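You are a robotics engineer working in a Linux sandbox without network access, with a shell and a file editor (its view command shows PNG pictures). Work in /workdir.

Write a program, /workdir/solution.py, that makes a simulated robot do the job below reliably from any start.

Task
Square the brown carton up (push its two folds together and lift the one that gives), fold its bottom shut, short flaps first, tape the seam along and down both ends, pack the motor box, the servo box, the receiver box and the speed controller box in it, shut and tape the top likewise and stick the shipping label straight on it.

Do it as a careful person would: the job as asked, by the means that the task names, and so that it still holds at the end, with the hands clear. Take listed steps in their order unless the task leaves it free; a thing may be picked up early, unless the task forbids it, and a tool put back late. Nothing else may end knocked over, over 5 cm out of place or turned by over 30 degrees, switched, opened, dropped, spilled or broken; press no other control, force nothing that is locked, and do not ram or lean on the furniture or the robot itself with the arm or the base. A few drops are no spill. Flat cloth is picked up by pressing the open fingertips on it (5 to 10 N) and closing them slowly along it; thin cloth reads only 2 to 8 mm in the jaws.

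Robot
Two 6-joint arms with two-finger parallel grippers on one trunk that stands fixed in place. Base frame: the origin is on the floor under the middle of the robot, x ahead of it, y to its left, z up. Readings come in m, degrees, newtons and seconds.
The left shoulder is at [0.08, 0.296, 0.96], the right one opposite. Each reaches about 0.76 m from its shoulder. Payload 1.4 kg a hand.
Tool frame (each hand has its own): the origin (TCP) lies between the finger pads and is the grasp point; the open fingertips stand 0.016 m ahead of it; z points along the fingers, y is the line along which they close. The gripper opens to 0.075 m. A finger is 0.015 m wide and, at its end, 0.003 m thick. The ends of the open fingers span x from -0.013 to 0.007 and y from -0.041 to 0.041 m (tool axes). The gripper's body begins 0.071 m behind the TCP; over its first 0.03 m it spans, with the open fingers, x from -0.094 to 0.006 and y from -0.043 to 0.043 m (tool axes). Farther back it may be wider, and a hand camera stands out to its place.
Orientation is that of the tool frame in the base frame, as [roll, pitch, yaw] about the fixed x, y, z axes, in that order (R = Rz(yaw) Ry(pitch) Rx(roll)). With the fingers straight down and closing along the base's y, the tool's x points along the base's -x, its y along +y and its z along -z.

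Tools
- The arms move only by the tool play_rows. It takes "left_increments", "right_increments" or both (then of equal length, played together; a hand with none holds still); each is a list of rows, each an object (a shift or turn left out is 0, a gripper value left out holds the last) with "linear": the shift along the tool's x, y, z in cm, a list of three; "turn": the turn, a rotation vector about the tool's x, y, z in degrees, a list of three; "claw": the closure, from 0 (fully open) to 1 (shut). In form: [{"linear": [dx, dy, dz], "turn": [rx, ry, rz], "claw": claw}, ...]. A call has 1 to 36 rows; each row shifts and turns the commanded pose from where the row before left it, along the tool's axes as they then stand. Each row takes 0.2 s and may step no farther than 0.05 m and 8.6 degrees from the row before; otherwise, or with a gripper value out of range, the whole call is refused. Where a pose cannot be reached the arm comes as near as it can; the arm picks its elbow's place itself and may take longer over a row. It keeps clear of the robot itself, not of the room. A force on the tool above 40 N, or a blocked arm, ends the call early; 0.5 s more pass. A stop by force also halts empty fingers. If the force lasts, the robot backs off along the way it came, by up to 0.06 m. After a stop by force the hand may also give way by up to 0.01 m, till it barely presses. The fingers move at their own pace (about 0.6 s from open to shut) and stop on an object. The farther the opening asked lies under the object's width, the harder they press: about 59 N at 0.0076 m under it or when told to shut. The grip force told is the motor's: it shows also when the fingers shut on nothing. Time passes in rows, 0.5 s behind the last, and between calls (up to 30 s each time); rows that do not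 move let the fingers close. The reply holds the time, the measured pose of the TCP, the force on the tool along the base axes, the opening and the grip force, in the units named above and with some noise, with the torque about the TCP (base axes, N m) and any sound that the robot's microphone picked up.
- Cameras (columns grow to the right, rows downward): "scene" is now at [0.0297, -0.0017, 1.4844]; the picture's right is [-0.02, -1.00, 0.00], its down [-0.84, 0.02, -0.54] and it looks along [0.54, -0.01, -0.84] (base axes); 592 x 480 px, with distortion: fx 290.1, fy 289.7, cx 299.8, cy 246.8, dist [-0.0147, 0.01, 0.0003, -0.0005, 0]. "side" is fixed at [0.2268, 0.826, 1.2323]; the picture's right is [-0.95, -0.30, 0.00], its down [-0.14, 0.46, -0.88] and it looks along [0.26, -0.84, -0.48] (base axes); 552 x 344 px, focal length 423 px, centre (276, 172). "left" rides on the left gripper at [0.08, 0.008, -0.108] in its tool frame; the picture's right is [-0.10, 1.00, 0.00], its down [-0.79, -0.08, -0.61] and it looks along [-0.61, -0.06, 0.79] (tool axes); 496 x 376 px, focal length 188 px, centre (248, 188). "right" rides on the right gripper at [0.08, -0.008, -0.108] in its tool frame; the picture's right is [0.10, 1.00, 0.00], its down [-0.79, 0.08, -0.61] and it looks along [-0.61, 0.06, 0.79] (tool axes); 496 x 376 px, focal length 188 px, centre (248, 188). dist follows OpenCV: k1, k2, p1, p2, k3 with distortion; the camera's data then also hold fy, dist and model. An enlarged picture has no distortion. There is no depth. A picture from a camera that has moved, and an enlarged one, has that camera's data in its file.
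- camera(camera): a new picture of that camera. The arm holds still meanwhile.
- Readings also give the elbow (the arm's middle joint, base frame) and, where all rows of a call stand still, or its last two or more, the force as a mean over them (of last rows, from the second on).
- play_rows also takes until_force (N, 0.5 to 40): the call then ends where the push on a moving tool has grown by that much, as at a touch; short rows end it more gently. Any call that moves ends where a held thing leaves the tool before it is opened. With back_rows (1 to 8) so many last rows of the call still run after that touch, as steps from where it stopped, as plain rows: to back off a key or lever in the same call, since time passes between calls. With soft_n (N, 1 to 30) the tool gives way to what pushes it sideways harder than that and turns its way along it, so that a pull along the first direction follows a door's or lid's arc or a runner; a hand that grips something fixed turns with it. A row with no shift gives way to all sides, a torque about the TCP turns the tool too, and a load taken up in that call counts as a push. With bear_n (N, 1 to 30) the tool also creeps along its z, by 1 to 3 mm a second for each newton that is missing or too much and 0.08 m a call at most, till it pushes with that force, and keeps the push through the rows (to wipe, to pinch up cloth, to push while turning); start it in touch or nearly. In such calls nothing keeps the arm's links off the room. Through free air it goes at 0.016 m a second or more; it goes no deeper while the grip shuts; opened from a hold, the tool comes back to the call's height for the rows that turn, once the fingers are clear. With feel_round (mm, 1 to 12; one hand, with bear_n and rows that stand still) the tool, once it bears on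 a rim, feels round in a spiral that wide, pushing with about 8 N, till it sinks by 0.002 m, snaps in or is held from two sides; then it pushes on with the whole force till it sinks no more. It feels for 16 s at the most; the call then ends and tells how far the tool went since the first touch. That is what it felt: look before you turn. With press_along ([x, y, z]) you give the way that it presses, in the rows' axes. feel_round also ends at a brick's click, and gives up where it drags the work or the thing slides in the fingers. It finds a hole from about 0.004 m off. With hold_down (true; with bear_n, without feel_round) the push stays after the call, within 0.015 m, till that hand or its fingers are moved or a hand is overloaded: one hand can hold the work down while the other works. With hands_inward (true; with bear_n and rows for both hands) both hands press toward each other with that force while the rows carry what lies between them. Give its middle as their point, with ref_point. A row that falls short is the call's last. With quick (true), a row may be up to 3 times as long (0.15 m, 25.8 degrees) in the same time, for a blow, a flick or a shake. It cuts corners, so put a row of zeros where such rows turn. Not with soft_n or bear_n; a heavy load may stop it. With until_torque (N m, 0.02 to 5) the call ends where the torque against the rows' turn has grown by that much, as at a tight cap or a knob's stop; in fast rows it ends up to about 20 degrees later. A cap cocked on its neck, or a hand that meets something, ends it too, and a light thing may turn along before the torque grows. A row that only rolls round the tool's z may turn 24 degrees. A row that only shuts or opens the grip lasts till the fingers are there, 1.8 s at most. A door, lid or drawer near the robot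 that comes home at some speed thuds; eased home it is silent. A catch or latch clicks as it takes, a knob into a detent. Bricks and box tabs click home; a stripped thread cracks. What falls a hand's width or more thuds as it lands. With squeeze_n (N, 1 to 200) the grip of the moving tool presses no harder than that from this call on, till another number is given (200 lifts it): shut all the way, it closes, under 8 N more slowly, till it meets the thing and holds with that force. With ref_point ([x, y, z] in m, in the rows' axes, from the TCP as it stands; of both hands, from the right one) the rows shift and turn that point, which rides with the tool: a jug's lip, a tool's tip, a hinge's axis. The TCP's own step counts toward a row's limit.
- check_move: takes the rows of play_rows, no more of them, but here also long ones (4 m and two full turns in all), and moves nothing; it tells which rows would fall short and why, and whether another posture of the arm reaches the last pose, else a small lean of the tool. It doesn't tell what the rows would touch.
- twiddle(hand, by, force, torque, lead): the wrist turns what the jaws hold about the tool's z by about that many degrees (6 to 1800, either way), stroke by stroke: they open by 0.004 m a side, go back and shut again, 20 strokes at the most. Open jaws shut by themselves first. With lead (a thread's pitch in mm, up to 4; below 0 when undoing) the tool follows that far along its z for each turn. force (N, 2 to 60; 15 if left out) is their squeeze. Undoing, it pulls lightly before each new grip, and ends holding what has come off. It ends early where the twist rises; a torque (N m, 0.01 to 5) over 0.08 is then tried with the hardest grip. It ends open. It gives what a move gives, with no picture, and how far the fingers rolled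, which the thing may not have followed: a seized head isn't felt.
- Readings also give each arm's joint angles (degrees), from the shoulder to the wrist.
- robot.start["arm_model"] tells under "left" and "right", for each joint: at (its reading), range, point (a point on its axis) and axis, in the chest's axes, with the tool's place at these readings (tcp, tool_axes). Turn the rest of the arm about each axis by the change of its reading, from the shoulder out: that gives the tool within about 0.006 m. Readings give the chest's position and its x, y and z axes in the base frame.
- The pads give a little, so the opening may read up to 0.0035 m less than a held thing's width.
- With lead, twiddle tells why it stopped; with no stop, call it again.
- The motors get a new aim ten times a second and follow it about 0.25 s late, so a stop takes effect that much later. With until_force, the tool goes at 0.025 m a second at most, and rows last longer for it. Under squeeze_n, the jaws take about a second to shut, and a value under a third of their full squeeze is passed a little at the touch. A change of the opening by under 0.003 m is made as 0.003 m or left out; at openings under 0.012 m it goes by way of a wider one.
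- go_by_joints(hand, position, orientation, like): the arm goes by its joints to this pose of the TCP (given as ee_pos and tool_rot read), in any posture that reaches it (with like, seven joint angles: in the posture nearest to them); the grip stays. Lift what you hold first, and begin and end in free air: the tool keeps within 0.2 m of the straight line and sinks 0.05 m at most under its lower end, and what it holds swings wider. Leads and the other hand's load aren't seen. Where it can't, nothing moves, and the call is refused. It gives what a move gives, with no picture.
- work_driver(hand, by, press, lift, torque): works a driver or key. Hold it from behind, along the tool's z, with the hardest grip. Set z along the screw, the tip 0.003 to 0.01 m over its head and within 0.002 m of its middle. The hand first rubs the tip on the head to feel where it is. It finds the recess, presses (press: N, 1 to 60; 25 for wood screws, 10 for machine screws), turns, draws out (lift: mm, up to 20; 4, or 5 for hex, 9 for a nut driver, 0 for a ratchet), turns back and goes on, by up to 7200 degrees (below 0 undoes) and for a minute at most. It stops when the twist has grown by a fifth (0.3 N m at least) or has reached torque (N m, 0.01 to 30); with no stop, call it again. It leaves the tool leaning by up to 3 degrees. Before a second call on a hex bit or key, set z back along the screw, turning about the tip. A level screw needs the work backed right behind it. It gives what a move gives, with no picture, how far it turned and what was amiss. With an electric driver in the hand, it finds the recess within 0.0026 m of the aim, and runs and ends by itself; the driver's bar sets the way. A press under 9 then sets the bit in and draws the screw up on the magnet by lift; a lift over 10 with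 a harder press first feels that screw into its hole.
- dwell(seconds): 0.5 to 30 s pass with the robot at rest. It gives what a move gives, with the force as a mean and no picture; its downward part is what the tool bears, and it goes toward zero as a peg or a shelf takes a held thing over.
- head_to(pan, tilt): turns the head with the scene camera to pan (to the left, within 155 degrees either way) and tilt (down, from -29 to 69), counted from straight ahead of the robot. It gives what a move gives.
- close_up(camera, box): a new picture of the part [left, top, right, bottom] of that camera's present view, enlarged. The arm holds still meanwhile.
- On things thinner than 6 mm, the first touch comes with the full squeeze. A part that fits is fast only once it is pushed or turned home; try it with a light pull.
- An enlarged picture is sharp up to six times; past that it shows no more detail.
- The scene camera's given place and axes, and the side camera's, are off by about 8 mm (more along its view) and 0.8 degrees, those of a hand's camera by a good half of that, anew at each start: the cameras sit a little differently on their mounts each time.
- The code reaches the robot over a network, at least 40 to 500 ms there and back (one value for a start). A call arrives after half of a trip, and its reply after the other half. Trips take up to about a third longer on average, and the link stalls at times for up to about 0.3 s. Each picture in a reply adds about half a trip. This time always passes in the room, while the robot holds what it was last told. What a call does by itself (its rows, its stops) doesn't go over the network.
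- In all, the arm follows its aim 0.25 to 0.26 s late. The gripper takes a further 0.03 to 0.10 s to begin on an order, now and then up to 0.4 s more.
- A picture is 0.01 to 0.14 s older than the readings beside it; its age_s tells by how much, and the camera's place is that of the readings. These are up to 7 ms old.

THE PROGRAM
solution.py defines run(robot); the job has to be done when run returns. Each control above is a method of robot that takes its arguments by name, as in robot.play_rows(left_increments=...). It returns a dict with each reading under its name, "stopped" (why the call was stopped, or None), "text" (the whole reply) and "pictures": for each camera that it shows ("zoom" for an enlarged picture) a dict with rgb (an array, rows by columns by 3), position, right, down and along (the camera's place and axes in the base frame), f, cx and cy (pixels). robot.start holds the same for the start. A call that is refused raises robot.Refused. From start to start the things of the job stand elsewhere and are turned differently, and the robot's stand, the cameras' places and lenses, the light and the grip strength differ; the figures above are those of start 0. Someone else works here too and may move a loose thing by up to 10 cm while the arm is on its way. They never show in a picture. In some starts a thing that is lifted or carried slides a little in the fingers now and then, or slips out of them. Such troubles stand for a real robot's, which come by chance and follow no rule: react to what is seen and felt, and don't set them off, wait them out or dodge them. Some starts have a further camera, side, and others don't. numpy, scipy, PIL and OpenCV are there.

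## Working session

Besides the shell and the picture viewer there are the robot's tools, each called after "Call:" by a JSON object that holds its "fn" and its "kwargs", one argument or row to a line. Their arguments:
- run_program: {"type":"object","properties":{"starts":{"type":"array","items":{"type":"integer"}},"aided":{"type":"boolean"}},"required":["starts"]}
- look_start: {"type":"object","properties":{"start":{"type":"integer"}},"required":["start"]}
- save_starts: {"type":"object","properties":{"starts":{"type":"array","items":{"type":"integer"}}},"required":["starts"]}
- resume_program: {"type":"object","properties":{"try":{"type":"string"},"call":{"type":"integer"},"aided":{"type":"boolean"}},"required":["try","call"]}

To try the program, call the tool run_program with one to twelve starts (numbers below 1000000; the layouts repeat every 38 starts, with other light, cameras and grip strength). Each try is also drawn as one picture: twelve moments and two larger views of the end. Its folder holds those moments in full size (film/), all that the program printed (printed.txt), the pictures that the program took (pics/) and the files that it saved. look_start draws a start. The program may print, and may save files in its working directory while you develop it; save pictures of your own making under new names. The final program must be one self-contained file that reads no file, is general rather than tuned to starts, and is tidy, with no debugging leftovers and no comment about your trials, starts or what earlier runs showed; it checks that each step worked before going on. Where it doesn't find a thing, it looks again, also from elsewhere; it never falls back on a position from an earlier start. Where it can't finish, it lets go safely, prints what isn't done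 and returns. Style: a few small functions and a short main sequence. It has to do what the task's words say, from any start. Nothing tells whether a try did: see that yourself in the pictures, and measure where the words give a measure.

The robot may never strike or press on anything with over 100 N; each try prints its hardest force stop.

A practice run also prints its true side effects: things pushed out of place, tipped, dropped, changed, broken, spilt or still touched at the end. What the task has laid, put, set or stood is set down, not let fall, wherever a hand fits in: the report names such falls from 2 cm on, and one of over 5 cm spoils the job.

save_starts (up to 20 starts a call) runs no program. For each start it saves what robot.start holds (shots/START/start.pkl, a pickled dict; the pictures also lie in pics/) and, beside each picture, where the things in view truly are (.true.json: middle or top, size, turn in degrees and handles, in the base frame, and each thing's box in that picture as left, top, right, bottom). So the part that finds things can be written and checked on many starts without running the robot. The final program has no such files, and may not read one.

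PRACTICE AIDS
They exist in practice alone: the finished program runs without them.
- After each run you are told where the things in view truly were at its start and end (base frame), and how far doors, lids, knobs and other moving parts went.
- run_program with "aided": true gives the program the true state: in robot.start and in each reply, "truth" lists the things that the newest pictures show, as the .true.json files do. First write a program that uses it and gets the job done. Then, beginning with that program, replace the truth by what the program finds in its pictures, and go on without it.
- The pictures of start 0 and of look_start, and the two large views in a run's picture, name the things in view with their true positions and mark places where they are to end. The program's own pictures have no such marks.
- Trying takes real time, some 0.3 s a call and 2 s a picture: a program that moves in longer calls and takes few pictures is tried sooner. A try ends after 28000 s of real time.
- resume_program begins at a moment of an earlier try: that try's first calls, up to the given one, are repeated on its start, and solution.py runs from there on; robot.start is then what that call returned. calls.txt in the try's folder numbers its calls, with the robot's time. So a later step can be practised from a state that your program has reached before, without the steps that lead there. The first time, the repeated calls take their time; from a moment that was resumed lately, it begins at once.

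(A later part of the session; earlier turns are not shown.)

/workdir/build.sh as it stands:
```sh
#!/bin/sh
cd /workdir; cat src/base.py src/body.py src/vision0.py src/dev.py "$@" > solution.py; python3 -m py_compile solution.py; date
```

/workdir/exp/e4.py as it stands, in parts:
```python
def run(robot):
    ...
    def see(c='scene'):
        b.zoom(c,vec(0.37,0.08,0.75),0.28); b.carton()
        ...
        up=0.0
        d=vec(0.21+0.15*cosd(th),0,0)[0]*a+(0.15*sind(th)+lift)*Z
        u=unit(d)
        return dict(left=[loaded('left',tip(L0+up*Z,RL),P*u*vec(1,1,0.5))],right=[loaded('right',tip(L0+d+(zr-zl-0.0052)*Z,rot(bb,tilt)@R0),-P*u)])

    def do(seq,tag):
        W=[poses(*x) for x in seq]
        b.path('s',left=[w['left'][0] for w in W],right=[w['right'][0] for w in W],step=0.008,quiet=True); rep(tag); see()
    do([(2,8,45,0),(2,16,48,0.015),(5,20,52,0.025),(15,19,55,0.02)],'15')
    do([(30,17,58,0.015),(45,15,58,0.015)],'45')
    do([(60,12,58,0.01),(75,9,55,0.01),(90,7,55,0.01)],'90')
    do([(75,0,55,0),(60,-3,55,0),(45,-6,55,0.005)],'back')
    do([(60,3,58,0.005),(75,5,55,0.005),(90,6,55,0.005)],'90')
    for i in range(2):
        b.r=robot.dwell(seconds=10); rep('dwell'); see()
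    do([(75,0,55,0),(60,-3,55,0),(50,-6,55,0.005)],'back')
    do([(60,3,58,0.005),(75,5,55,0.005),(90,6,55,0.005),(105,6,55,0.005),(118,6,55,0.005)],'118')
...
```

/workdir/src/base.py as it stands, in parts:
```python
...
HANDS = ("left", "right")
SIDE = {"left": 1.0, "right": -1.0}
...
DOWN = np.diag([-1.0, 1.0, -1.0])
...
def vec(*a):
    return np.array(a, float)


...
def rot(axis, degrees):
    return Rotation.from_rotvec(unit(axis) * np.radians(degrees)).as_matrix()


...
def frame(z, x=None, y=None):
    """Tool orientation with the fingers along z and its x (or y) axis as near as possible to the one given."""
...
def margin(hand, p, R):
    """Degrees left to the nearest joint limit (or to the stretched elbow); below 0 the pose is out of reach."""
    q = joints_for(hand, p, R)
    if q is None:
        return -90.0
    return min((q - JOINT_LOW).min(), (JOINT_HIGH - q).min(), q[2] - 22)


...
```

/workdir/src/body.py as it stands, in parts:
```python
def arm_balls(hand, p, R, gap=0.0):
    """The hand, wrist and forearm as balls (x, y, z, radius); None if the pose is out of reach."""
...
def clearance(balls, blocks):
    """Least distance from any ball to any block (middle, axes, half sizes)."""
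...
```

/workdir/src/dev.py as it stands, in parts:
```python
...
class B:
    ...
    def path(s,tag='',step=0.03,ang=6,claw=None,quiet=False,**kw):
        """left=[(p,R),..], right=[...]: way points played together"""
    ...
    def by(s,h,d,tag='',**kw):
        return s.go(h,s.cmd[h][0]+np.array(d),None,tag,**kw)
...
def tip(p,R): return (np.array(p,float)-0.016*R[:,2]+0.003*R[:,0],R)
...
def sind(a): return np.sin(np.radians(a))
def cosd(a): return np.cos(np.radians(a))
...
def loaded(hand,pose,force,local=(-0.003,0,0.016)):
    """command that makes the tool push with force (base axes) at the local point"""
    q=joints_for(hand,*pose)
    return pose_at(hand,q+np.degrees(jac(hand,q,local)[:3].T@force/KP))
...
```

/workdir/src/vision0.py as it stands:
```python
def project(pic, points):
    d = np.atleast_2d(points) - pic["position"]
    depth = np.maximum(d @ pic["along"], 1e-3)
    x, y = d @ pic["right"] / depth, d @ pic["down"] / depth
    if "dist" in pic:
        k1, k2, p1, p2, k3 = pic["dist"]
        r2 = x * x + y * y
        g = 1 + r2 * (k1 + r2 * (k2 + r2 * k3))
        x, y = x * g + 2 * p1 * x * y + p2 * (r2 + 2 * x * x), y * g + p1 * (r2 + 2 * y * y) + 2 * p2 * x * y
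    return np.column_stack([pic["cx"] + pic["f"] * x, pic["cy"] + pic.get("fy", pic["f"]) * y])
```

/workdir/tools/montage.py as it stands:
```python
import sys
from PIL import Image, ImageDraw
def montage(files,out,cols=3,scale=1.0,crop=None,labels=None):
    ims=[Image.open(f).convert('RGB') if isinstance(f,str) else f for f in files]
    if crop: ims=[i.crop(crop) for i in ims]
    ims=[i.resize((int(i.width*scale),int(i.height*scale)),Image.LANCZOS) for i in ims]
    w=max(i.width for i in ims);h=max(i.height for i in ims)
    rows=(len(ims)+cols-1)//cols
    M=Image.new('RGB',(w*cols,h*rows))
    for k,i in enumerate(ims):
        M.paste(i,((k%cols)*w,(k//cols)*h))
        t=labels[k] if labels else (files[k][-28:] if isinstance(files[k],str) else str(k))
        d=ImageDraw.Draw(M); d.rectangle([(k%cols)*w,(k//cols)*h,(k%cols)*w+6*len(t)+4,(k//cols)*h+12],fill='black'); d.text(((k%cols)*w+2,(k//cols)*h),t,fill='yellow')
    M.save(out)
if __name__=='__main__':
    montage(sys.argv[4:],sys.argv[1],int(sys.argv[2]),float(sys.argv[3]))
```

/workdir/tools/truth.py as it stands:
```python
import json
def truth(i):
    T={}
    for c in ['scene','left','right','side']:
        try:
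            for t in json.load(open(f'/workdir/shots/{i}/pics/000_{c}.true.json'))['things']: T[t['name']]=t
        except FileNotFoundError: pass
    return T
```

Call:
{"fn": "run_program", "kwargs": {
  "starts": [15],
  "aided": true
}}

```text
start 15: the program ran to its end; ended at 109 s after 28 calls; force stops 0; side effects: none; picture: runs/014_start15/film.png
truly, at the start (base frame, m): brown carton middle [0.373, 0.127, 0.722], turned -94.0 degrees; motor box middle [0.569, -0.27, 0.739], turned -101.0 degrees; brown carton inside top [0.328, 0.13, 0.798], turned -94.0 degrees; servo box middle [0.447, -0.374, 0.735], turned 75.0 degrees; receiver box middle [0.429, -0.224, 0.732], turned 34.0 degrees; speed controller box middle [0.54, -0.132, 0.734], turned -75.0 degrees; shipping label middle [0.555, 0.377, 0.795], turned -91.0 degrees; brown carton left wall middle [0.375, 0.157, 0.728], turned to 2.0 degrees (shut 90.0, open 0.0); brown carton left bottom flap middle [0.29, 0.162, 0.728], turned to 0.0 degrees (shut 90.0, open 0.0); brown carton front bottom flap middle [0.284, 0.133, 0.722], turned to 0.0 degrees (shut 90.0, open 0.0); brown carton left top flap middle [0.46, 0.152, 0.728], turned to 0.0 degrees (shut 90.0, open 0.0); brown carton front top flap middle [0.462, 0.122, 0.722], turned to 0.0 degrees (shut 90.0, open 0.0); brown carton back wall middle [0.364, -0.022, 0.731], turned to 178.0 degrees (shut 90.0, open 0.0); brown carton back bottom flap middle [0.275, -0.017, 0.731], turned to 0.0 degrees (shut 90.0, open 0.0); brown carton back top flap middle [0.452, -0.028, 0.731], turned to 0.0 degrees (shut 90.0, open 0.0); brown carton right wall middle [0.362, -0.053, 0.724], turned to 2.0 degrees (shut 90.0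, open 0.0)
truly, at the end (base frame, m): brown carton middle [0.37, 0.122, 0.722], turned -94.0 degrees; motor box middle [0.569, -0.27, 0.739], turned -101.0 degrees; brown carton inside top [0.325, 0.125, 0.798], turned -94.0 degrees; servo box middle [0.447, -0.374, 0.735], turned 75.0 degrees; receiver box middle [0.429, -0.224, 0.732], turned 34.0 degrees; speed controller box middle [0.54, -0.132, 0.734], turned -75.0 degrees; shipping label middle [0.555, 0.377, 0.795], turned -91.0 degrees; brown carton back wall middle [0.361, 0.0, 0.812], turned to 145.1 degrees (shut 90.0, open 0.0); brown carton left wall middle [0.373, 0.167, 0.768], turned to 34.9 degrees (shut 90.0, open 0.0); brown carton right wall middle [0.358, -0.045, 0.765], turned to 34.9 degrees (shut 90.0, open 0.0); brown carton back bottom flap middle [0.273, 0.006, 0.811], turned to 0.0 degrees (shut 90.0, open 0.0); brown carton back top flap middle [0.45, -0.007, 0.812], turned to 0.0 degrees (shut 90.0, open 0.0); brown carton left top flap middle [0.458, 0.161, 0.768], turned to 0.0 degrees (shut 90.0, open 0.0); brown carton left bottom flap middle [0.288, 0.173, 0.768], turned to 0.0 degrees (shut 90.0, open 0.0); brown carton right bottom flap middle [0.274, -0.039, 0.765], turned to -0.0 degrees (shut 90.0, open 0.0); brown carton right top flap middle [0.443, -0.051, 0.765], turned to -0.0 degrees (shut 90.0, open 0.0)
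truly, parts that move: brown carton left wall turns from 90 (shut) to 0 (open) degrees: 2 at the start, 2 to 94.6 on the way, 34.9 at the end; brown carton left bottom flap turns from 90 (shut) to 0 (open) degrees: 0 at the start, 0 to 0 on the way, 0 at the end; brown carton front bottom flap turns from 90 (shut) to 0 (open) degrees: 0 at the start, 0 to 0.2 on the way, 0.2 at the end; brown carton left top flap turns from 90 (shut) to 0 (open) degrees: 0 at the start, 0 to 0 on the way, 0 at the end; brown carton front top flap turns from 90 (shut) to 0 (open) degrees: 0 at the start, 0 to 0 on the way, 0 at the end; brown carton back wall turns from 90 (shut) to 0 (open) degrees: 178 at the start, 85.4 to 178 on the way, 145.1 at the end; brown carton back bottom flap turns from 90 (shut) to 0 (open) degrees: 0 at the start, 0 to 0 on the way, 0 at the end; brown carton back top flap turns from 90 (shut) to 0 (open) degrees: 0 at the start, 0 to 0 on the way, 0 at the end
table 0.00641313289326201 0.0008280481398223198
in t 6.2 span 359.6 al -5.4 zl 5.0 zr 5.8 FL [-1.0, 3.0, 10.7] FR [0.3, -0.7, 1.0] None
15 t 9.2 span 344.9 al 3.2 zl 11.7 zr 62.8 FL [3.9, 13.0, -2.4] FR [2.9, -11.9, -2.1] None
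   carton ([0.372, 0.127, 0.723], -94.0, 1) {'left wall': 24.7, 'right wall': 24.7}
45 t 12.3 span 314.5 al 9.8 zl 17.5 zr 123.2 FL [-2.3, 5.1, -1.9] FR [-0.1, -4.7, 0.6] None
   carton ([0.371, 0.118, 0.726], -94.0, 3) {'left wall': 56.7, 'right wall': 56.7}
90 t 16.6 span 247.4 al 3.4 zl 13.0 zr 156.7 FL [1.6, 1.7, -1.6] FR [-3.1, -2.9, 2.0] None
   carton ([0.372, 0.122, 0.728], -95.0, 1) {'left wall': 94.6, 'right wall': 94.6}
back t 21.4 span 338.6 al -9.8 zl 4.9 zr 108.7 FL [3.4, -0.2, 1.3] FR [-0.7, 0.5, 1.5] None
   carton ([0.372, 0.133, 0.722], -95.0, 0) {'left wall': 43.2, 'right wall': 43.2}
90 t 25.9 span 242.8 al 4.6 zl 15.4 zr 153.2 FL [-1.7, -0.2, -0.9] FR [-3.0, -2.4, 0.4] None
   carton ([0.37, 0.122, 0.725], -94.0, 2) {'left wall': 34.9, 'right wall': 34.9}
dwell t 37.2 span 242.7 al 4.7 zl 15.4 zr 153.2 FL [-0.3, -1.3, 0.4] FR [-1.8, -0.7, 0.4] None
   carton ([0.37, 0.122, 0.725], -94.0, 2) {'left wall': 34.9, 'right wall': 34.9}
dwell t 48.5 span 242.6 al 4.7 zl 15.4 zr 153.2 FL [-1.0, 1.0, -0.4] FR [0.4, -0.7, -0.5] None
   carton ([0.37, 0.122, 0.725], -94.0, 2) {'left wall': 34.9, 'right wall': 34.9}
back t 53.1 span 333.5 al -10.1 zl 4.9 zr 118.7 FL [0.3, -2.1, 1.6] FR [-0.7, 1.0, 0.9] None
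   carton ([0.37, 0.122, 0.722], -94.0, 0) {'left wall': 34.9, 'right wall': 34.9}
118 t 59.2 span 174.2 al 5.2 zl 15.4 zr 131.4 FL [-0.3, -0.9, 1.3] FR [-1.1, -1.4, 0.6] None
   carton ([0.37, 0.122, 0.722], -94.0, 0) {'left wall': 34.9, 'right wall': 34.9}
dwell t 70.5 span 174.1 al 5.2 zl 15.2 zr 131.8 FL [-0.4, -0.5, 1.4] FR [-1.1, -1.0, 0.2] None
   carton ([0.37, 0.122, 0.722], -94.0, 0) {'left wall': 34.9, 'right wall': 34.9}
dwell t 82.0 span 174.1 al 5.2 zl 15.1 zr 131.7 FL [-0.9, -0.5, 1.5] FR [-0.2, -0.3, 1.1] None
   carton ([0.37, 0.122, 0.722], -94.0, 0) {'left wall': 34.9, 'right wall': 34.9}
back t 87.6 span 320.1 al -10.7 zl 4.9 zr 134.3 FL [2.5, 0.2, 3.6] FR [-0.1, 1.3, -0.5] None
   carton ([0.37, 0.122, 0.722], -94.0, 0) {'left wall': 34.9, 'right wall': 34.9}
   carton ([0.37, 0.122, 0.722], -94.0, 0) {'left wall': 34.9, 'right wall': 34.9}
```

```bash
cd /workdir && python3 - <<'EOF'
s=open('exp/e4.py').read()
s=s[:s.index("    do([(2,8,45,0)")]
s+='''
    do([(2,8,45,0),(2,16,48,0.015),(5,20,52,0.025),(15,17,55,0.02),(30,11,55,0.015),(45,7,55,0.015),(60,5,55,0.01),(75,4,50,0.005),(90,4,45,0.0),(100,4,40,-0.003)],'100')
    # right tip holds it down, left leaves
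    def rt(th,dz,tilt,fx=3): return loaded('right',tip(hr+0.15*cosd(th)*a+(0.15*sind(th)+0.0035+dz)*Z,rot(bb,tilt)@R0),-fx*a-8*Z)
    b.path('hold',right=[rt(100,0,35)],step=0.004); 
    b.path('leave',left=[tip(fl-0.06*a+0.02*Z,RL),tip(fl-0.14*a+0.12*Z,rot(bb,-10)@R0)],quiet=True); see()
    b.path('over',right=[rt(t,0,35) for t in (110,120,130,140)],step=0.008); see()
    b.path('over',right=[rt(t,0,35) for t in (150,)],step=0.008); see()
    b.path('back',right=[rt(t,0.003,35,0) for t in (140,130,120,110,100,90,80)],step=0.01)
    b.by('right',0.03*Z,quiet=True); see()
    for hold in (30,):
        I=b.T['brown carton']; a=rot(Z,I['yaw'])@X; C=vec(*I['centre'][:2],0.72); th0=180-b.T['brown carton back wall']['now']
        def top(th,dz,fx=2): return loaded('right',tip(C+(0.06+0.15*cosd(th))*a+(0.15*sind(th)+0.007+dz)*Z,R0),-fx*a-8*Z)
        b.path('on',right=[top(th0,0.04),top(th0,0,2)],step=0.01)
        b.path('over',right=[top(t,0) for t in np.linspace(th0,135,8)],step=0.008); see()
        b.r=robot.dwell(seconds=hold); see()
        b.path('back',right=[top(t,0.002,0) for t in np.linspace(135,85,8)],step=0.01)
        b.by('right',0.03*Z,quiet=True); see()
    b.r=robot.dwell(seconds=20); see()
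'''
open('exp/e5.py','w').write(s)
EOF
./build.sh exp/e5.py
```

```text
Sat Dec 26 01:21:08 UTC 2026
```

Call:
{"fn": "run_program", "kwargs": {
  "starts": [15],
  "aided": true
}}

```text
start 15: the program crashed; ended at 38 s after 16 calls; force stops 0; side effects: spares carton back is still touched; picture: runs/015_start15/film.png
truly, at the start (base frame, m): brown carton middle [0.373, 0.127, 0.722], turned -94.0 degrees; motor box middle [0.569, -0.27, 0.739], turned -101.0 degrees; brown carton inside top [0.328, 0.13, 0.798], turned -94.0 degrees; servo box middle [0.447, -0.374, 0.735], turned 75.0 degrees; receiver box middle [0.429, -0.224, 0.732], turned 34.0 degrees; speed controller box middle [0.54, -0.132, 0.734], turned -75.0 degrees; shipping label middle [0.555, 0.377, 0.795], turned -91.0 degrees; brown carton left wall middle [0.375, 0.157, 0.728], turned to 2.0 degrees (shut 90.0, open 0.0); brown carton left bottom flap middle [0.29, 0.162, 0.728], turned to 0.0 degrees (shut 90.0, open 0.0); brown carton front bottom flap middle [0.284, 0.133, 0.722], turned to 0.0 degrees (shut 90.0, open 0.0); brown carton left top flap middle [0.46, 0.152, 0.728], turned to 0.0 degrees (shut 90.0, open 0.0); brown carton front top flap middle [0.462, 0.122, 0.722], turned to 0.0 degrees (shut 90.0, open 0.0); brown carton back wall middle [0.364, -0.022, 0.731], turned to 178.0 degrees (shut 90.0, open 0.0); brown carton back bottom flap middle [0.275, -0.017, 0.731], turned to 0.0 degrees (shut 90.0, open 0.0); brown carton back top flap middle [0.452, -0.028, 0.731], turned to 0.0 degrees (shut 90.0, open 0.0); brown carton right wall middle [0.362, -0.053, 0.724], turned to 2.0 degrees (shut 90.0, open 0.0)
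truly, at the end (base frame, m): brown carton middle [0.368, 0.11, 0.722], turned -95.0 degrees; motor box middle [0.569, -0.27, 0.739], turned -101.0 degrees; brown carton inside top [0.324, 0.114, 0.798], turned -95.0 degrees; servo box middle [0.447, -0.374, 0.735], turned 75.0 degrees; receiver box middle [0.429, -0.224, 0.732], turned 34.0 degrees; speed controller box middle [0.54, -0.132, 0.734], turned -75.0 degrees; shipping label middle [0.555, 0.377, 0.795], turned -91.0 degrees; brown carton back wall middle [0.367, 0.1, 0.875], turned to 93.8 degrees (shut 90.0, open 0.0); brown carton back bottom flap middle [0.279, 0.108, 0.875], turned to 0.0 degrees (shut 90.0, open 0.0); brown carton back top flap middle [0.456, 0.092, 0.875], turned to 0.0 degrees (shut 90.0, open 0.0); brown carton right wall middle [0.358, -0.002, 0.798], turned to 86.2 degrees (shut 90.0, open 0.0); brown carton right bottom flap middle [0.273, 0.006, 0.798], turned to -0.0 degrees (shut 90.0, open 0.0); brown carton right top flap middle [0.443, -0.009, 0.798], turned to -0.0 degrees (shut 90.0, open 0.0); brown carton left wall middle [0.377, 0.211, 0.799], turned to 86.2 degrees (shut 90.0, open 0.0); brown carton left bottom flap middle [0.293, 0.219, 0.799], turned to -0.0 degrees (shut 90.0, open 0.0); brown carton left top flap middle [0.462, 0.203, 0.799], turned to 1.2 degrees (shut 90.0, open 0.0)
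truly, parts that move: brown carton left wall turns from 90 (shut) to 0 (open) degrees: 2 at the start, 2 to 135.1 on the way, 86.2 at the end; brown carton left bottom flap turns from 90 (shut) to 0 (open) degrees: 0 at the start, 0 to 0 on the way, -0 at the end; brown carton front bottom flap turns from 90 (shut) to 0 (open) degrees: 0 at the start, 0 to 0.4 on the way, 0.4 at the end; brown carton left top flap turns from 90 (shut) to 0 (open) degrees: 0 at the start, 0 to 4.1 on the way, 1.2 at the end; brown carton front top flap turns from 90 (shut) to 0 (open) degrees: 0 at the start, 0 to 0 on the way, 0 at the end; brown carton back wall turns from 90 (shut) to 0 (open) degrees: 178 at the start, 45 to 178 on the way, 93.8 at the end; brown carton back bottom flap turns from 90 (shut) to 0 (open) degrees: 0 at the start, 0 to 0 on the way, 0 at the end; brown carton back top flap turns from 90 (shut) to 0 (open) degrees: 0 at the start, 0 to 0 on the way, 0 at the end
006487639817120961 0.0010766513196485685
in t 6.2 span 360.4 al -6.0 zl 5.0 zr 5.7 FL [-0.7, 3.6, 10.7] FR [3.1, -1.0, -0.9] None
100 t 15.8 span 227.9 al -4.0 zl 7.3 zr 149.0 FL [-0.1, 1.9, -2.8] FR [-3.1, -4.6, 3.4] None
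   carton ([0.374, 0.129, 0.723], -95.0, 1) {'left T': 4.1, 'left wall': 103.7, 'right wall': 103.7}
hold r t=17.9 at [0.3639 0.0417 0.8823] err [-0.1  7.5  6.8] rot [2.7 0.1 0.5] F [-1.6, -0.7, 3.4] gap 0.0 
   carton ([0.374, 0.129, 0.722], -95.0, 0) {'left T': 1.4, 'left wall': 101.0, 'right wall': 101.0}
over r t=25.2 at [0.3705 0.1325 0.8405] err [ 1.1 10.7 17.9] rot [4.3 0.6 0.5] F [-3.0, -7.5, 14.3] gap 0.0 
   carton ([0.376, 0.142, 0.722], -95.0, 0) {'left T': 1.3, 'left wall': 135.0, 'right wall': 135.0}
over r t=27.3 at [0.3756 0.1588 0.8367] err [ 5.3 22.4 35.7] rot [8.9 0.3 1.1] F [-3.1, -10.5, 22.0] gap 0.0 
   carton ([0.381, 0.17, 0.722], -94.0, 0) {'left T': 2.3, 'left wall': 135.1, 'right wall': 135.1}
back r t=33.0 at [ 0.3581 -0.0135  0.8843] err [-0.1 10.   8.6] rot [3.  0.2 0.1] F [1.4, 0.9, 5.8] gap 0.0 
   carton ([0.368, 0.11, 0.722], -95.0, 0) {'left T': 1.2, 'left wall': 86.4, 'right wall': 86.4}
!! margin on right -0.18758473791876895 [44.6794 55.8309 34.2199 88.1876 90.039  48.9821]
on r t=37.8 at [0.362  0.0477 0.8925] err [-2.9 -0.3  5.5] rot [0.7 0.4 0.4] F [5.7, 4.5, 12.8] gap 0.0 
Traceback (most recent call last):
  File "solution.py", line 259, in run
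    b.path('over',right=[top(t,0) for t in np.linspace(th0,135,8)],step=0.008); see()
                         ~~~^^^^^
  File "solution.py", line 257, in top
    def top(th,dz,fx=2): return loaded('right',tip(C+(0.06+0.15*cosd(th))*a+(0.15*sind(th)+0.007+dz)*Z,R0),-fx*a-8*Z)
                                ~~~~~~^^^^^^^^^^^^^^^^^^^^^^^^^^^^^^^^^^^^^^^^^^^^^^^^^^^^^^^^^^^^^^^^^^^^^^^^^^^^^^^
  File "solution.py", line 214, in loaded
    return pose_at(hand,q+np.degrees(jac(hand,q,local)[:3].T@force/KP))
                                     ~~~^^^^^^^^^^^^^^
  File "solution.py", line 205, in jac
    p0,R0=pose_at(hand,q); J=np.zeros((6,6)); local=np.array(local,float)
          ~~~~~~~^^^^^^^^
  File "solution.py", line 76, in pose_at
    plane = rot(Z, -s * q[0])
                        ~^^^
TypeError: 'NoneType' object is not subscriptable
```

```bash
cd /workdir && ls runs/003_start1/pics runs/004_start1/pics runs/006_start19/pics v | tr '\n' ' '; cat tools/k1.py | head -50
```

```text
runs/003_start1/pics: 000_left.json 000_left.png 000_right.json 000_right.png 000_scene.json 000_scene.png 000_side.json 000_side.png 001_zoom.json 001_zoom.png 002_zoom.json 002_zoom.png 003_zoom.json 003_zoom.png 004_zoom.json 004_zoom.png 005_zoom.json 005_zoom.png 006_zoom.json 006_zoom.png 007_zoom.json 007_zoom.png 008_zoom.json 008_zoom.png  runs/004_start1/pics: 000_left.json 000_left.png 000_right.json 000_right.png 000_scene.json 000_scene.png 000_side.json 000_side.png 001_zoom.json 001_zoom.png 002_zoom.json 002_zoom.png 003_zoom.json 003_zoom.png 005_left.json 005_left.png 006_zoom.json 006_zoom.png 009_left.json 009_left.png 010_zoom.json 010_zoom.png 012_left.json 012_left.png 013_zoom.json 013_zoom.png 016_left.json 016_left.png 017_zoom.json 017_zoom.png 019_left.json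 019_left.png 020_zoom.json 020_zoom.png 023_left.json 023_left.png 024_zoom.json 024_zoom.png 026_left.json 026_left.png 027_zoom.json 027_zoom.png  runs/006_start19/pics: 000_left.json 000_left.png 000_right.json 000_right.png 000_scene.json 000_scene.png 000_side.json 000_side.png 005_zoom.json 005_zoom.png 007_zoom.json 007_zoom.png 010_zoom.json 010_zoom.png 012_zoom.json 012_zoom.png 014_zoom.json 014_zoom.png 017_zoom.json 017_zoom.png 019_zoom.json 019_zoom.png 022_zoom.json 022_zoom.png 025_zoom.json 025_zoom.png  v: a.png b.png exec(open('/workdir/tools/common.py').read())
def gun_axes(s,al):
    up=np.cos(np.radians(al))*Z+np.sin(np.radians(al))*s
    g1=-up; g3=np.cross(Z,s); return np.column_stack([g1,np.cross(g3,g1),g3])
def tool(roller,G,ga,u=-0.22):
    return roller+G@vec(u,0.033,0), G@rot(Y,-ga)@DOWN
for ga in (0,20,40,55):
  for top in (0.825,0.90):
    print('gamma',ga,'top',top)
    for c in [(0.32,0.0),(0.32,0.1),(0.40,0.0),(0.40,0.1),(0.48,0.0),(0.48,0.1)]:
        row=[]
        for sa in range(-30,151,15):
            s=rot(Z,sa)@X; m=99
            for d,dz,al in [(-0.13,-0.05,-15),(-0.117,0.012,-15),(0,0.012,10),(0.117,0.012,45),(0.117,-0.05,55),(0.125,-0.05,20)]:
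                m=min(m,margin('left',*tool(vec(*c,top+dz)+d*s,gun_axes(s,al),ga)))
            row.append(f'{m:4.0f}')
        print('  ',c,*row)
print('              ',*[f'{a:4d}' for a in range(-30,151,15)])
```

```bash
cd /workdir && python3 tools/montage.py v/b.png 3 0.85 runs/004_start1/pics/{001,002,003,006,010,013,017,020,024}_zoom.png
```

```text
(no output)
```

View /workdir/v/b.png

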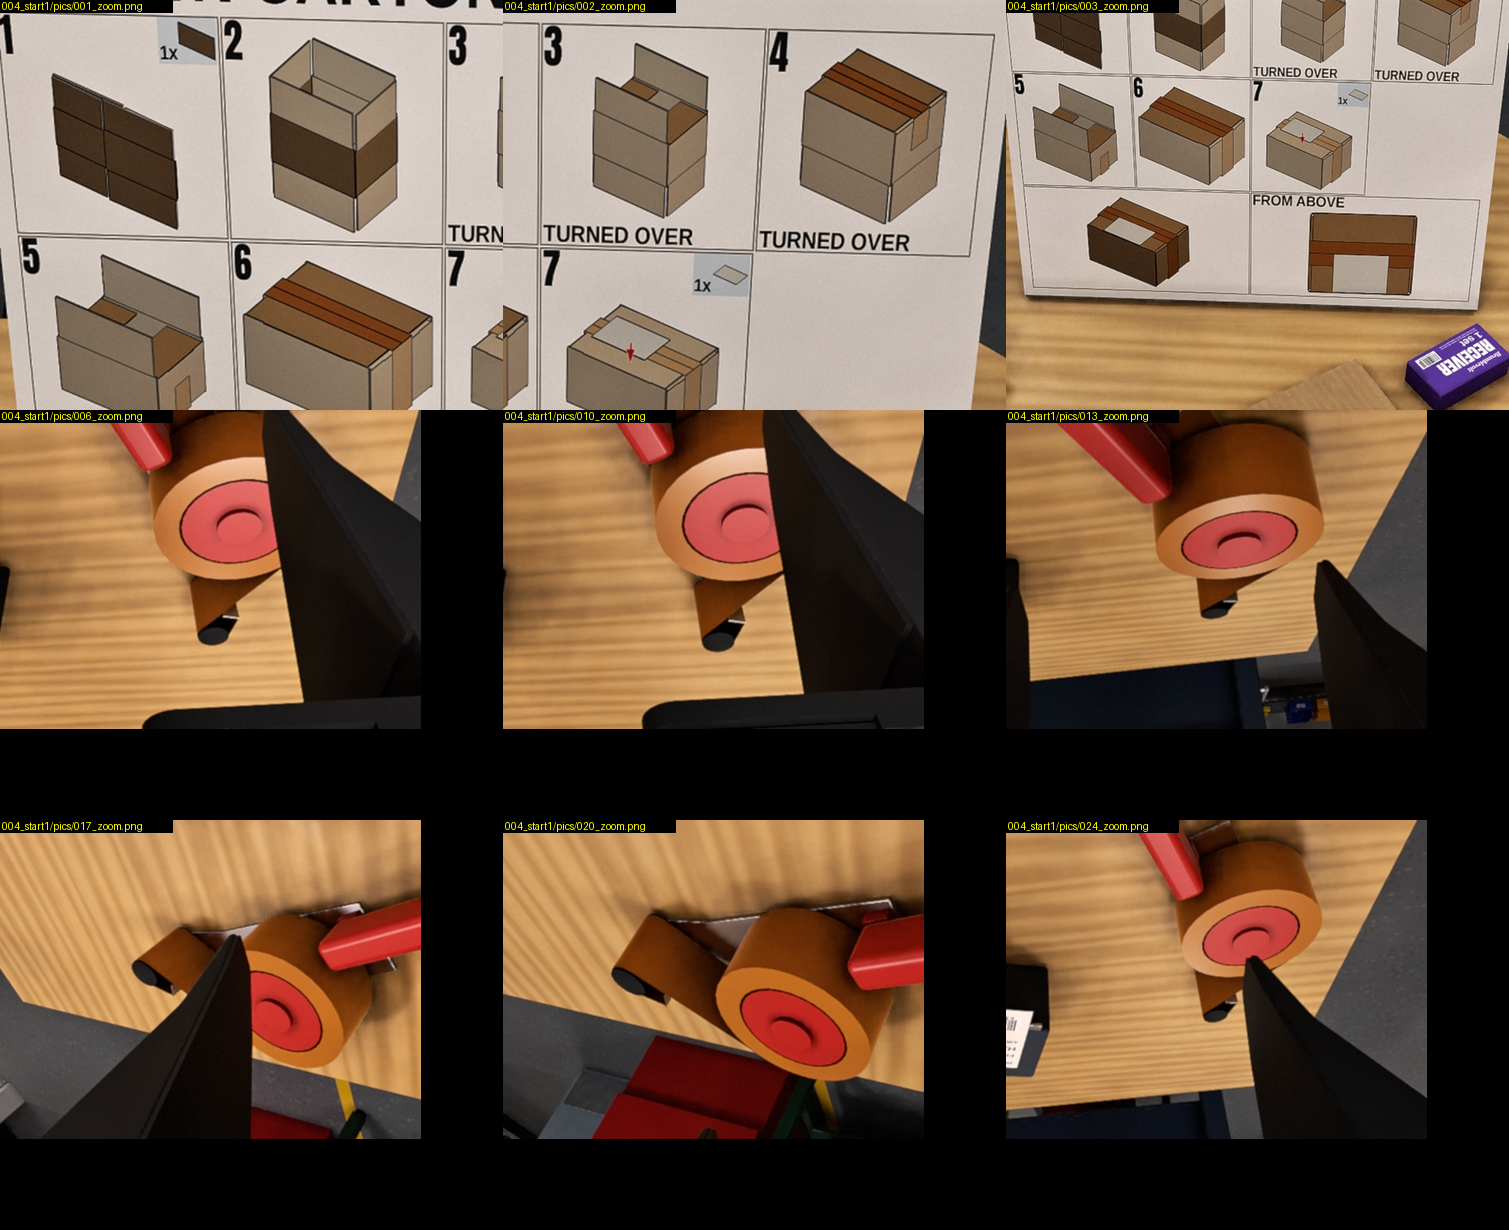

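```bash
cd /workdir && cat > tools/k2.py <<'EOF'
exec(open('/workdir/tools/common.py').read())
def gun_axes(s,al):
    up=np.cos(np.radians(al))*Z+np.sin(np.radians(al))*s
    g1=-up; g3=np.cross(Z,s); return np.column_stack([g1,np.cross(g3,g1),g3])
def tool(roller,G,ga,u=-0.21):
    return roller+G@vec(u,0.033,-0.004), G@rot(Y,-ga)@rot(Z,180)@DOWN
prof=[(-0.14,-0.045,-8),(-0.12,0.012,-8),(0,0.012,15),(0.117,0.012,45),(0.12,-0.05,55),(0.125,-0.05,20)]
for ga in (0,15,30):
    print('gamma',ga)
    print('              ',*[f'{a:4d}' for a in range(-15,136,15)])
    for c in [(0.30,-0.1),(0.30,0.0),(0.38,-0.1),(0.38,0.0),(0.38,0.1),(0.46,-0.1),(0.46,0.0),(0.46,0.1)]:
        row=[]
        for sa in range(-15,136,15):
            s=rot(Z,sa)@X; m=99
            for top in (0.828,0.90):
              for d,dz,al in prof:
                m=min(m,margin('left',*tool(vec(*c,top+dz)+d*s,gun_axes(s,al),ga)))
            row.append(f'{m:4.0f}')
        print(f'{str(c):14s}',*row)
EOF
python3 tools/k2.py
```

```text
gamma 0
                -15    0   15   30   45   60   75   90  105  120  135
(0.3, -0.1)     -90   12   25   23   10   -4  -22  -90 -179 -168 -154
(0.3, 0.0)      -90   -0    9   21    9   -4  -24  -81 -197 -182 -168
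(0.38, -0.1)    -90  -90   11   30   22    8   -6  -90  -90 -168 -156
(0.38, 0.0)     -90  -90   12   24   21    8   -6  -27  -90 -183 -171
(0.38, 0.1)    -154  -90   -2    5   18   12   -1  -17  -90  -83 -187
(0.46, -0.1)    -90  -90  -90   15   35   20  -90  -90  -90 -165 -155
(0.46, 0.0)     -90  -90  -90   24   29   20    6   -8  -90  -90 -170
(0.46, 0.1)    -148  -90  -90   12   24   23   10   -4  -22 -105 -183
gamma 15
                -15    0   15   30   45   60   75   90  105  120  135
(0.3, -0.1)     -90  -90   20   29   36   22  -90  -90  -90  -90  -90
(0.3, 0.0)      -90  -90   11   18   25   22    6  -90  -90  -90  -90
(0.38, -0.1)    -90  -90  -90   27   38   24  -90  -90  -90  -90  -90
(0.38, 0.0)     -90  -90  -90   18   26   36   22  -90  -90  -90  -90
(0.38, 0.1)     -90  -90  -90    9   15   22   24   12   -8  -90  -90
(0.46, -0.1)    -90  -90  -90  -90   37    9  -90  -90  -90  -90  -90
(0.46, 0.0)     -90  -90  -90  -90   27   38   29  -90  -90  -90  -90
(0.46, 0.1)     -90  -90  -90  -90   17   26   36   24  -90  -90  -90
gamma 30
                -15    0   15   30   45   60   75   90  105  120  135
(0.3, -0.1)     -90  -90  -90   22   21  -90  -90  -90  -90  -90  -90
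(0.3, 0.0)      -90  -90  -90   16   19   24  -90  -90  -90  -90  -90
(0.38, -0.1)    -90  -90  -90  -90   19  -90  -90  -90  -90  -90  -90
(0.38, 0.0)     -90  -90  -90  -90   20   26  -90  -90  -90  -90  -90
(0.38, 0.1)     -90  -90  -90  -90  -90   18   22    6  -90  -90  -90
(0.46, -0.1)    -90  -90  -90  -90  -90  -90  -90  -90  -90  -90  -90
(0.46, 0.0)     -90  -90  -90  -90  -90   25  -90  -90  -90  -90  -90
(0.46, 0.1)     -90  -90  -90  -90  -90   20   26  -90  -90  -90  -90
```

```bash
cd /workdir && cat > tools/k3.py <<'EOF'
exec(open('/workdir/tools/common.py').read())
def clamp(hand,c,yaw,phi,beta):
    a=rot(Z,yaw)@X; f=np.cross(Z,a); d=np.cos(np.radians(phi))*f-np.sin(np.radians(phi))*Z
    inward=SIDE[hand]*a; cb,sb=np.cos(np.radians(beta)),np.sin(np.radians(beta))
    R=frame(inward*cb+d*sb,x=inward*sb-d*cb)
    return c-0.105*inward-R@vec(0.007,0,0.016),R
for beta in (35,45):
  for yaw in (-90,-120,-150):
    print('beta',beta,'yaw',yaw,'   phi',*[f'{p:8d}' for p in range(0,151,15)])
    for c in [(0.32,0,0.80),(0.32,0,0.87),(0.40,0,0.80),(0.40,0,0.87),(0.48,0,0.80),(0.48,0,0.87),(0.4,0.12,0.83)]:
        print(f'{str(c):24s}',*['%4.0f%4.0f'%tuple(max(-99,margin(h,*clamp(h,vec(*c),yaw,p,beta))) for h in HANDS) for p in range(0,151,15)])
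EOF
python3 tools/k3.py
```

```text
beta 35 yaw -90    phi        0       15       30       45       60       75       90      105      120      135      150
(0.32, 0, 0.8)            -54 -54  -37 -37  -14 -14   13  13   20  20   22  22   22  22   22  22   23  23   24  24   14  14
(0.32, 0, 0.87)           -46 -46  -22 -22    8   8   13  13   19  19   22  22   22  22   22  22   23  23   20  20    5   5
(0.4, 0, 0.8)             -31 -31  -12 -12   10  10   24  24   24  24   23  23   23  23   23  23   24  24   14  14   -4  -4
(0.4, 0, 0.87)            -22 -22    1   1   25  25   24  24   24  24   23  23   23  23   23  23   23  23    6   6  -11 -11
(0.48, 0, 0.8)            -12 -12    6   6   26  26   25  25   24  24   24  24   24  24   24  24   15  15   -9  -9  -90 -90
(0.48, 0, 0.87)            -4  -4   17  17   26  26   25  25   24  24   24  24   24  24   24  24    7   7  -15 -15  -90 -90
(0.4, 0.12, 0.83)         -23 -20   14  -6   18  11   23   7   28   1   32  -4   36  -7   21  -9    7  -9   -7  -6  -20   0
beta 35 yaw -120    phi        0       15       30       45       60       75       90      105      120      135      150
(0.32, 0, 0.8)            -14 -87   10 -80   16 -73   22 -64   28 -53   34 -37   24 -40    9 -46   -6 -51  -21 -57  -43 -61
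(0.32, 0, 0.87)            -6 -95   10 -87   16 -75   22 -47   28 -25   28 -33   14 -40    0 -46  -13 -51  -27 -57  -42 -61
(0.4, 0, 0.8)               3 -65    9 -55   15 -42   22 -27   28 -17   19 -25   -1 -32  -90 -39  -90 -44  -90 -49  -90 -54
(0.4, 0, 0.87)              6 -59    9 -43   15 -22   22  -8   27 -17   10 -25   -9 -32  -90 -39  -90 -44  -90 -49  -90 -54
(0.48, 0, 0.8)              6 -42    9 -30   15 -16   14  -5  -90 -14  -90 -22  -90 -29  -90 -35  -90 -40  -90 -45  -90 -49
(0.48, 0, 0.87)             6 -32    9 -16   15   1   15  -5  -90 -14  -90 -22  -90 -29  -90 -35  -90 -40  -90 -45  -90 -49
(0.4, 0.12, 0.83)         -99 -35   -2 -21   10  -6   10 -18    3 -30   -7 -41  -24 -51  -90 -61  -90 -53  -90 -40  -90 -24
beta 35 yaw -150    phi        0       15       30       45       60       75       90      105      120      135      150
(0.32, 0, 0.8)            -90 -99  -90  -5  -90 -20  -90 -26  -90 -27  -90 -26  -90 -23  -90 -18  -90 -33  -90 -54  -90 -68
(0.32, 0, 0.87)           -90 -99  -90  -5  -90 -20  -90 -26  -90 -27  -90 -26  -90 -23  -90 -18  -90 -12  -90 -24  -90 -62
(0.4, 0, 0.8)             -90 -47  -90 -17  -90 -41  -90 -54  -90 -61  -90 -52  -90 -44  -90 -36  -90 -26  -90 -31  -90 -44
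(0.4, 0, 0.87)            -90 -37  -90 -17  -90 -41  -90 -54  -90 -61  -90 -52  -90 -44  -90 -36  -90 -26  -90 -16  -90 -23
(0.48, 0, 0.8)            -90 -37  -90 -16  -90 -20  -90 -36  -90 -49  -90 -59  -90 -55  -90 -45  -90 -34  -90 -22  -90 -17
(0.48, 0, 0.87)           -90 -27  -90  -1  -90 -20  -90 -36  -90 -49  -90 -59  -90 -55  -90 -45  -90 -34  -90 -22  -90  -8
(0.4, 0.12, 0.83)         -90 -13  -90 -35  -90 -55  -90 -59  -90 -51  -90 -43  -90 -35  -90 -27  -90 -18  -90  -8  -90  -6
beta 45 yaw -90    phi        0       15       30       45       60       75       90      105      120      135      150
(0.32, 0, 0.8)            -64 -64  -47 -47  -21 -21   10  10   16  16   18  18   19  19   20  20   21  21   22  22    7   7
(0.32, 0, 0.87)           -58 -58  -31 -31    3   3    8   8   17  17   18  18   19  19   20  20   21  21   13  13   -2  -2
(0.4, 0, 0.8)             -39 -39  -19 -19    6   6   22  22   21  21   21  21   21  21   21  21   22  22    8   8  -12 -12
(0.4, 0, 0.87)            -29 -29   -4  -4   21  21   22  22   21  21   21  21   21  21   21  21   17  17   -1  -1  -19 -19
(0.48, 0, 0.8)            -19 -19    1   1   24  24   23  23   23  23   22  22   22  22   23  23    9   9  -90 -90  -90 -90
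(0.48, 0, 0.87)           -10 -10   13  13   25  25   23  23   23  23   22  22   22  22   22  22   -1  -1  -90 -90  -90 -90
(0.4, 0.12, 0.83)         -32 -25    5  -7   28  13   32   6   37   2   41  -2   40  -4   23  -4    7  -3   -9   1  -24  -6
beta 45 yaw -120    phi        0       15       30       45       60       75       90      105      120      135      150
(0.32, 0, 0.8)            -22 -82   19 -67   24 -53   30 -39   36 -31   42 -35   31 -38   14 -39   -4 -39  -24 -37  -90 -31
(0.32, 0, 0.87)           -13 -86   19 -63   24 -19   30 -24   36 -31   37 -35   20 -38    4 -39  -13 -39  -31 -37  -90 -31
(0.4, 0, 0.8)              -4 -65   18 -50   23 -32   29 -12   36 -20   33 -25   11 -29  -90 -32  -90 -32  -90 -31  -90 -25
(0.4, 0, 0.87)              3 -59   18 -35   23  -3   29 -12   36 -20   22 -25    1 -29  -90 -32  -90 -32  -90 -31  -90 -25
(0.48, 0, 0.8)             14 -43   18 -28   23  -9   29  -7   25 -14  -90 -21  -90 -25  -90 -28  -90 -29  -90 -27  -90 -21
(0.48, 0, 0.87)            15 -34   18 -12   23   3   29  -7   21 -14  -90 -21  -90 -25  -90 -28  -90 -29  -90 -27  -90 -21
(0.4, 0.12, 0.83)          -1 -32    9  -9   19 -11   29 -24   24 -34   10 -42   -6 -49  -90 -56  -90 -62  -90 -54  -90 -43
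beta 45 yaw -150    phi        0       15       30       45       60       75       90      105      120      135      150
(0.32, 0, 0.8)            -90 -99   10  10   20  -4   18 -13    8 -18  -90 -21  -90 -21  -90 -19  -90 -15  -90 -43  -90 -64
(0.32, 0, 0.87)           -90 -99   10  10   16  -4    9 -13   -2 -18  -90 -21  -90 -21  -90 -19  -90 -15  -90 -10  -90 -44
(0.4, 0, 0.8)             -90 -99  -90 -52  -90 -53  -90 -52  -90 -49  -90 -46  -90 -42  -90 -37  -90 -31  -90 -22  -90 -25
(0.4, 0, 0.87)            -90 -99  -90 -52  -90 -53  -90 -52  -90 -49  -90 -46  -90 -42  -90 -37  -90 -31  -90 -22  -90 -10
(0.48, 0, 0.8)            -90 -30  -90 -15  -90 -37  -90 -49  -90 -57  -90 -60  -90 -54  -90 -47  -90 -39  -90 -29  -90 -16
(0.48, 0, 0.87)           -90 -20  -90 -15  -90 -37  -90 -49  -90 -57  -90 -60  -90 -54  -90 -47  -90 -39  -90 -29  -90 -16
(0.4, 0.12, 0.83)         -90 -99  -90 -28  -90 -39  -90 -40  -90 -39  -90 -36  -90 -32  -90 -26  -90 -19  -90 -11  -90   0
```

```bash
cd /workdir && cat > tools/k4.py <<'EOF'
exec(open('/workdir/tools/common.py').read())
import itertools
def gun_axes(s,al):
    up=np.cos(np.radians(al))*Z+np.sin(np.radians(al))*s
    g1=-up; g3=np.cross(Z,s); return np.column_stack([g1,np.cross(g3,g1),g3])
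def tool(roller,G,ga,u=-0.21):
    return roller+G@vec(u,0.033,-0.004), G@rot(Y,-ga)@rot(Z,180)@DOWN
GUN=np.array([(0,0,w,0.014) for w in (-0.02,0,0.02)]+[(-0.04,0.02,0,0.03)]+[(-0.105+0.03*np.cos(t),0.061+0.03*np.sin(t),0,0.034) for t in np.arange(0,6.2,1.05)]+[(u,0.033,0,0.02) for u in (-0.18,-0.22,-0.25,-0.28)])
def left_balls(c,s,top,prof,ga):
    out=[];m=99
    for d,dz,al in prof:
        G=gun_axes(s,al); r=vec(*c,top+dz)+d*s; pose=tool(r,G,ga); m=min(m,margin('left',*pose))
        if m<0: return m,None
        out+= [arm_balls('left',*pose,0.02),np.column_stack([r+GUN[:,:3]@G.T,GUN[:,3]])]
    return m,np.vstack(out)
def dist(A,B): return (np.linalg.norm(A[:,None,:3]-B[None,:,:3],axis=2)-A[:,None,3]-B[None,:,3]).min()
P1=[(-0.14,-0.045,-8),(-0.12,0.012,-8),(-0.07,0.012,-5),(-0.02,0.012,0)]
P2=[(-0.02,0.012,0),(0.05,0.012,20),(0.117,0.012,45),(0.12,-0.05,55),(0.125,-0.05,20)]
for cx in (0.36,0.46):
  for cy in (-0.1,-0.03,0.04):
    for sa in (30,45,60):
      s=rot(Z,sa)@X; r=np.cross(s,Z); c=(cx,cy); best=None
      for ga in (0,12):
        L={top:(left_balls(c,s,top,P1,ga),left_balls(c,s,top,P2,ga)) for top in (0.828,0.9)}
        ml=min(x[0] for v in L.values() for x in v)
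        if ml<5: continue
        res=[]
        for ph in (0,1):
          bb=(-9,)
          for az,t,flip in itertools.product(range(-150,-29,15),(25,40,55),(0,1)):
            lean=rot(Z,az)@s; z=-np.cos(np.radians(t))*Z-np.sin(np.radians(t))*lean; y=np.cross(Z,lean)*(1-2*flip); R=frame(z,y=y)
            if ph==0 and abs(y@r)<0.45: continue
            sc=9;info=None
            for top in L:
              p=vec(*c,top)+(0.05*s if ph==0 else 0.055*r)-0.016*z
              m=margin('right',p,R)
              if m<5: sc=-9;break
              Bs=arm_balls('right',p,R,0.075 if ph==0 else 0.0)
              k=min(dist(Bs[2:],L[top][ph][1]),clearance(Bs[14:],[(vec(*c,top-0.2),np.column_stack([s,-r,Z]),vec(0.11,0.08,0.2))])+0.01)
              if min(k,m/400)<sc: sc=min(k,m/400); info=(az,t,flip,round(k,3),round(m))
            if sc>bb[0]: bb=(sc,info)
          res.append(bb)
        print(c,sa,ga,'left %.0f'%ml,res[0][1:],res[1][1:])
EOF
time python3 tools/k4.py
```

```text
(0.36, -0.1) 30 0 left 30 ((-120, 55, 1, np.float64(-0.0), 36),) ((-105, 55, 0, np.float64(0.033), 31),)
(0.36, -0.1) 30 12 left 30 ((-120, 55, 1, np.float64(-0.0), 36),) ((-105, 55, 0, np.float64(0.033), 31),)
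(0.36, -0.1) 45 0 left 19 ((-135, 55, 0, np.float64(-0.013), 10),) ((-120, 55, 0, np.float64(0.029), 31),)
(0.36, -0.1) 45 12 left 38 ((-135, 55, 0, np.float64(-0.013), 10),) ((-120, 55, 0, np.float64(0.029), 31),)
(0.36, -0.1) 60 12 left 24 ((-150, 40, 0, np.float64(-0.036), 8),) ((-135, 55, 0, np.float64(0.025), 32),)
(0.36, -0.03) 30 0 left 25 ((-120, 55, 1, np.float64(-0.0), 41),) ((-105, 55, 0, np.float64(0.033), 34),)
(0.36, -0.03) 30 12 left 23 ((-120, 55, 1, np.float64(-0.0), 41),) ((-105, 55, 0, np.float64(0.033), 34),)
(0.36, -0.03) 45 0 left 18 ((-120, 55, 1, np.float64(-0.002), 35),) ((-120, 55, 0, np.float64(0.029), 33),)
(0.36, -0.03) 45 12 left 32 ((-120, 55, 1, np.float64(-0.002), 35),) ((-120, 55, 0, np.float64(0.029), 33),)
(0.36, -0.03) 60 12 left 26 ((-135, 55, 0, np.float64(-0.031), 17),) ((-135, 55, 0, np.float64(0.025), 33),)
(0.36, 0.04) 30 0 left 15 ((-120, 55, 1, np.float64(-0.0), 46),) ((-90, 55, 0, np.float64(0.036), 28),)
(0.36, 0.04) 30 12 left 15 ((-120, 55, 1, np.float64(-0.0), 46),) ((-90, 55, 0, np.float64(0.036), 28),)
(0.36, 0.04) 45 0 left 19 ((-120, 55, 1, np.float64(-0.0), 38),) ((-105, 55, 0, np.float64(0.033), 26),)
(0.36, 0.04) 45 12 left 23 ((-120, 55, 1, np.float64(-0.0), 38),) ((-105, 55, 0, np.float64(0.033), 26),)
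(0.36, 0.04) 60 0 left 6 ((-120, 55, 0, np.float64(-0.025), 28),) ((-120, 55, 0, np.float64(0.029), 25),)
(0.36, 0.04) 60 12 left 29 ((-120, 55, 0, np.float64(-0.025), 28),) ((-120, 55, 0, np.float64(0.029), 25),)
(0.46, -0.1) 30 0 left 15 ((-120, 55, 1, np.float64(-0.008), 35),) ((-120, 55, 0, np.float64(0.029), 33),)
(0.46, -0.1) 45 0 left 35 ((-135, 55, 0, np.float64(-0.029), 14),) ((-135, 55, 0, np.float64(0.025), 31),)
(0.46, -0.1) 45 12 left 40 ((-135, 55, 0, np.float64(-0.029), 14),) ((-135, 55, 0, np.float64(0.025), 31),)
(0.46, -0.1) 60 0 left 20 ((-150, 40, 0, np.float64(-0.041), 12),) ((-150, 40, 0, np.float64(0.015), 24),)
(0.46, -0.1) 60 12 left 21 ((-150, 40, 0, np.float64(-0.042), 12),) ((-150, 40, 0, np.float64(0.015), 24),)
(0.46, -0.03) 30 0 left 23 ((-120, 55, 1, np.float64(-0.0), 38),) ((-105, 55, 0, np.float64(0.033), 13),)
(0.46, -0.03) 45 0 left 32 ((-120, 55, 0, np.float64(-0.021), 26),) ((-120, 55, 0, np.float64(0.029), 11),)
(0.46, -0.03) 45 12 left 32 ((-120, 55, 0, np.float64(-0.021), 26),) ((-120, 55, 0, np.float64(0.029), 11),)
(0.46, -0.03) 60 0 left 19 ((-150, 40, 1, np.float64(-0.041), 36),) ((-135, 55, 0, np.float64(0.025), 9),)
(0.46, -0.03) 60 12 left 38 ((-150, 40, 1, np.float64(-0.04), 51),) ((-135, 55, 0, np.float64(0.025), 9),)
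(0.46, 0.04) 30 0 left 23 ((-120, 55, 1, np.float64(-0.0), 42),) ((-105, 55, 0, np.float64(0.033), 29),)
(0.46, 0.04) 45 0 left 26 ((-120, 40, 0, np.float64(-0.01), 14),) ((-120, 55, 0, np.float64(0.029), 27),)
(0.46, 0.04) 45 12 left 25 ((-120, 40, 0, np.float64(-0.01), 14),) ((-120, 55, 0, np.float64(0.029), 27),)
(0.46, 0.04) 60 0 left 21 ((-135, 55, 0, np.float64(-0.034), 12),) ((-135, 55, 0, np.float64(0.025), 26),)
(0.46, 0.04) 60 12 left 35 ((-135, 55, 0, np.float64(-0.034), 12),) ((-135, 55, 0, np.float64(0.025), 26),)
real	0m2.467s
user	0m2.426s
sys	0m0.137s
```

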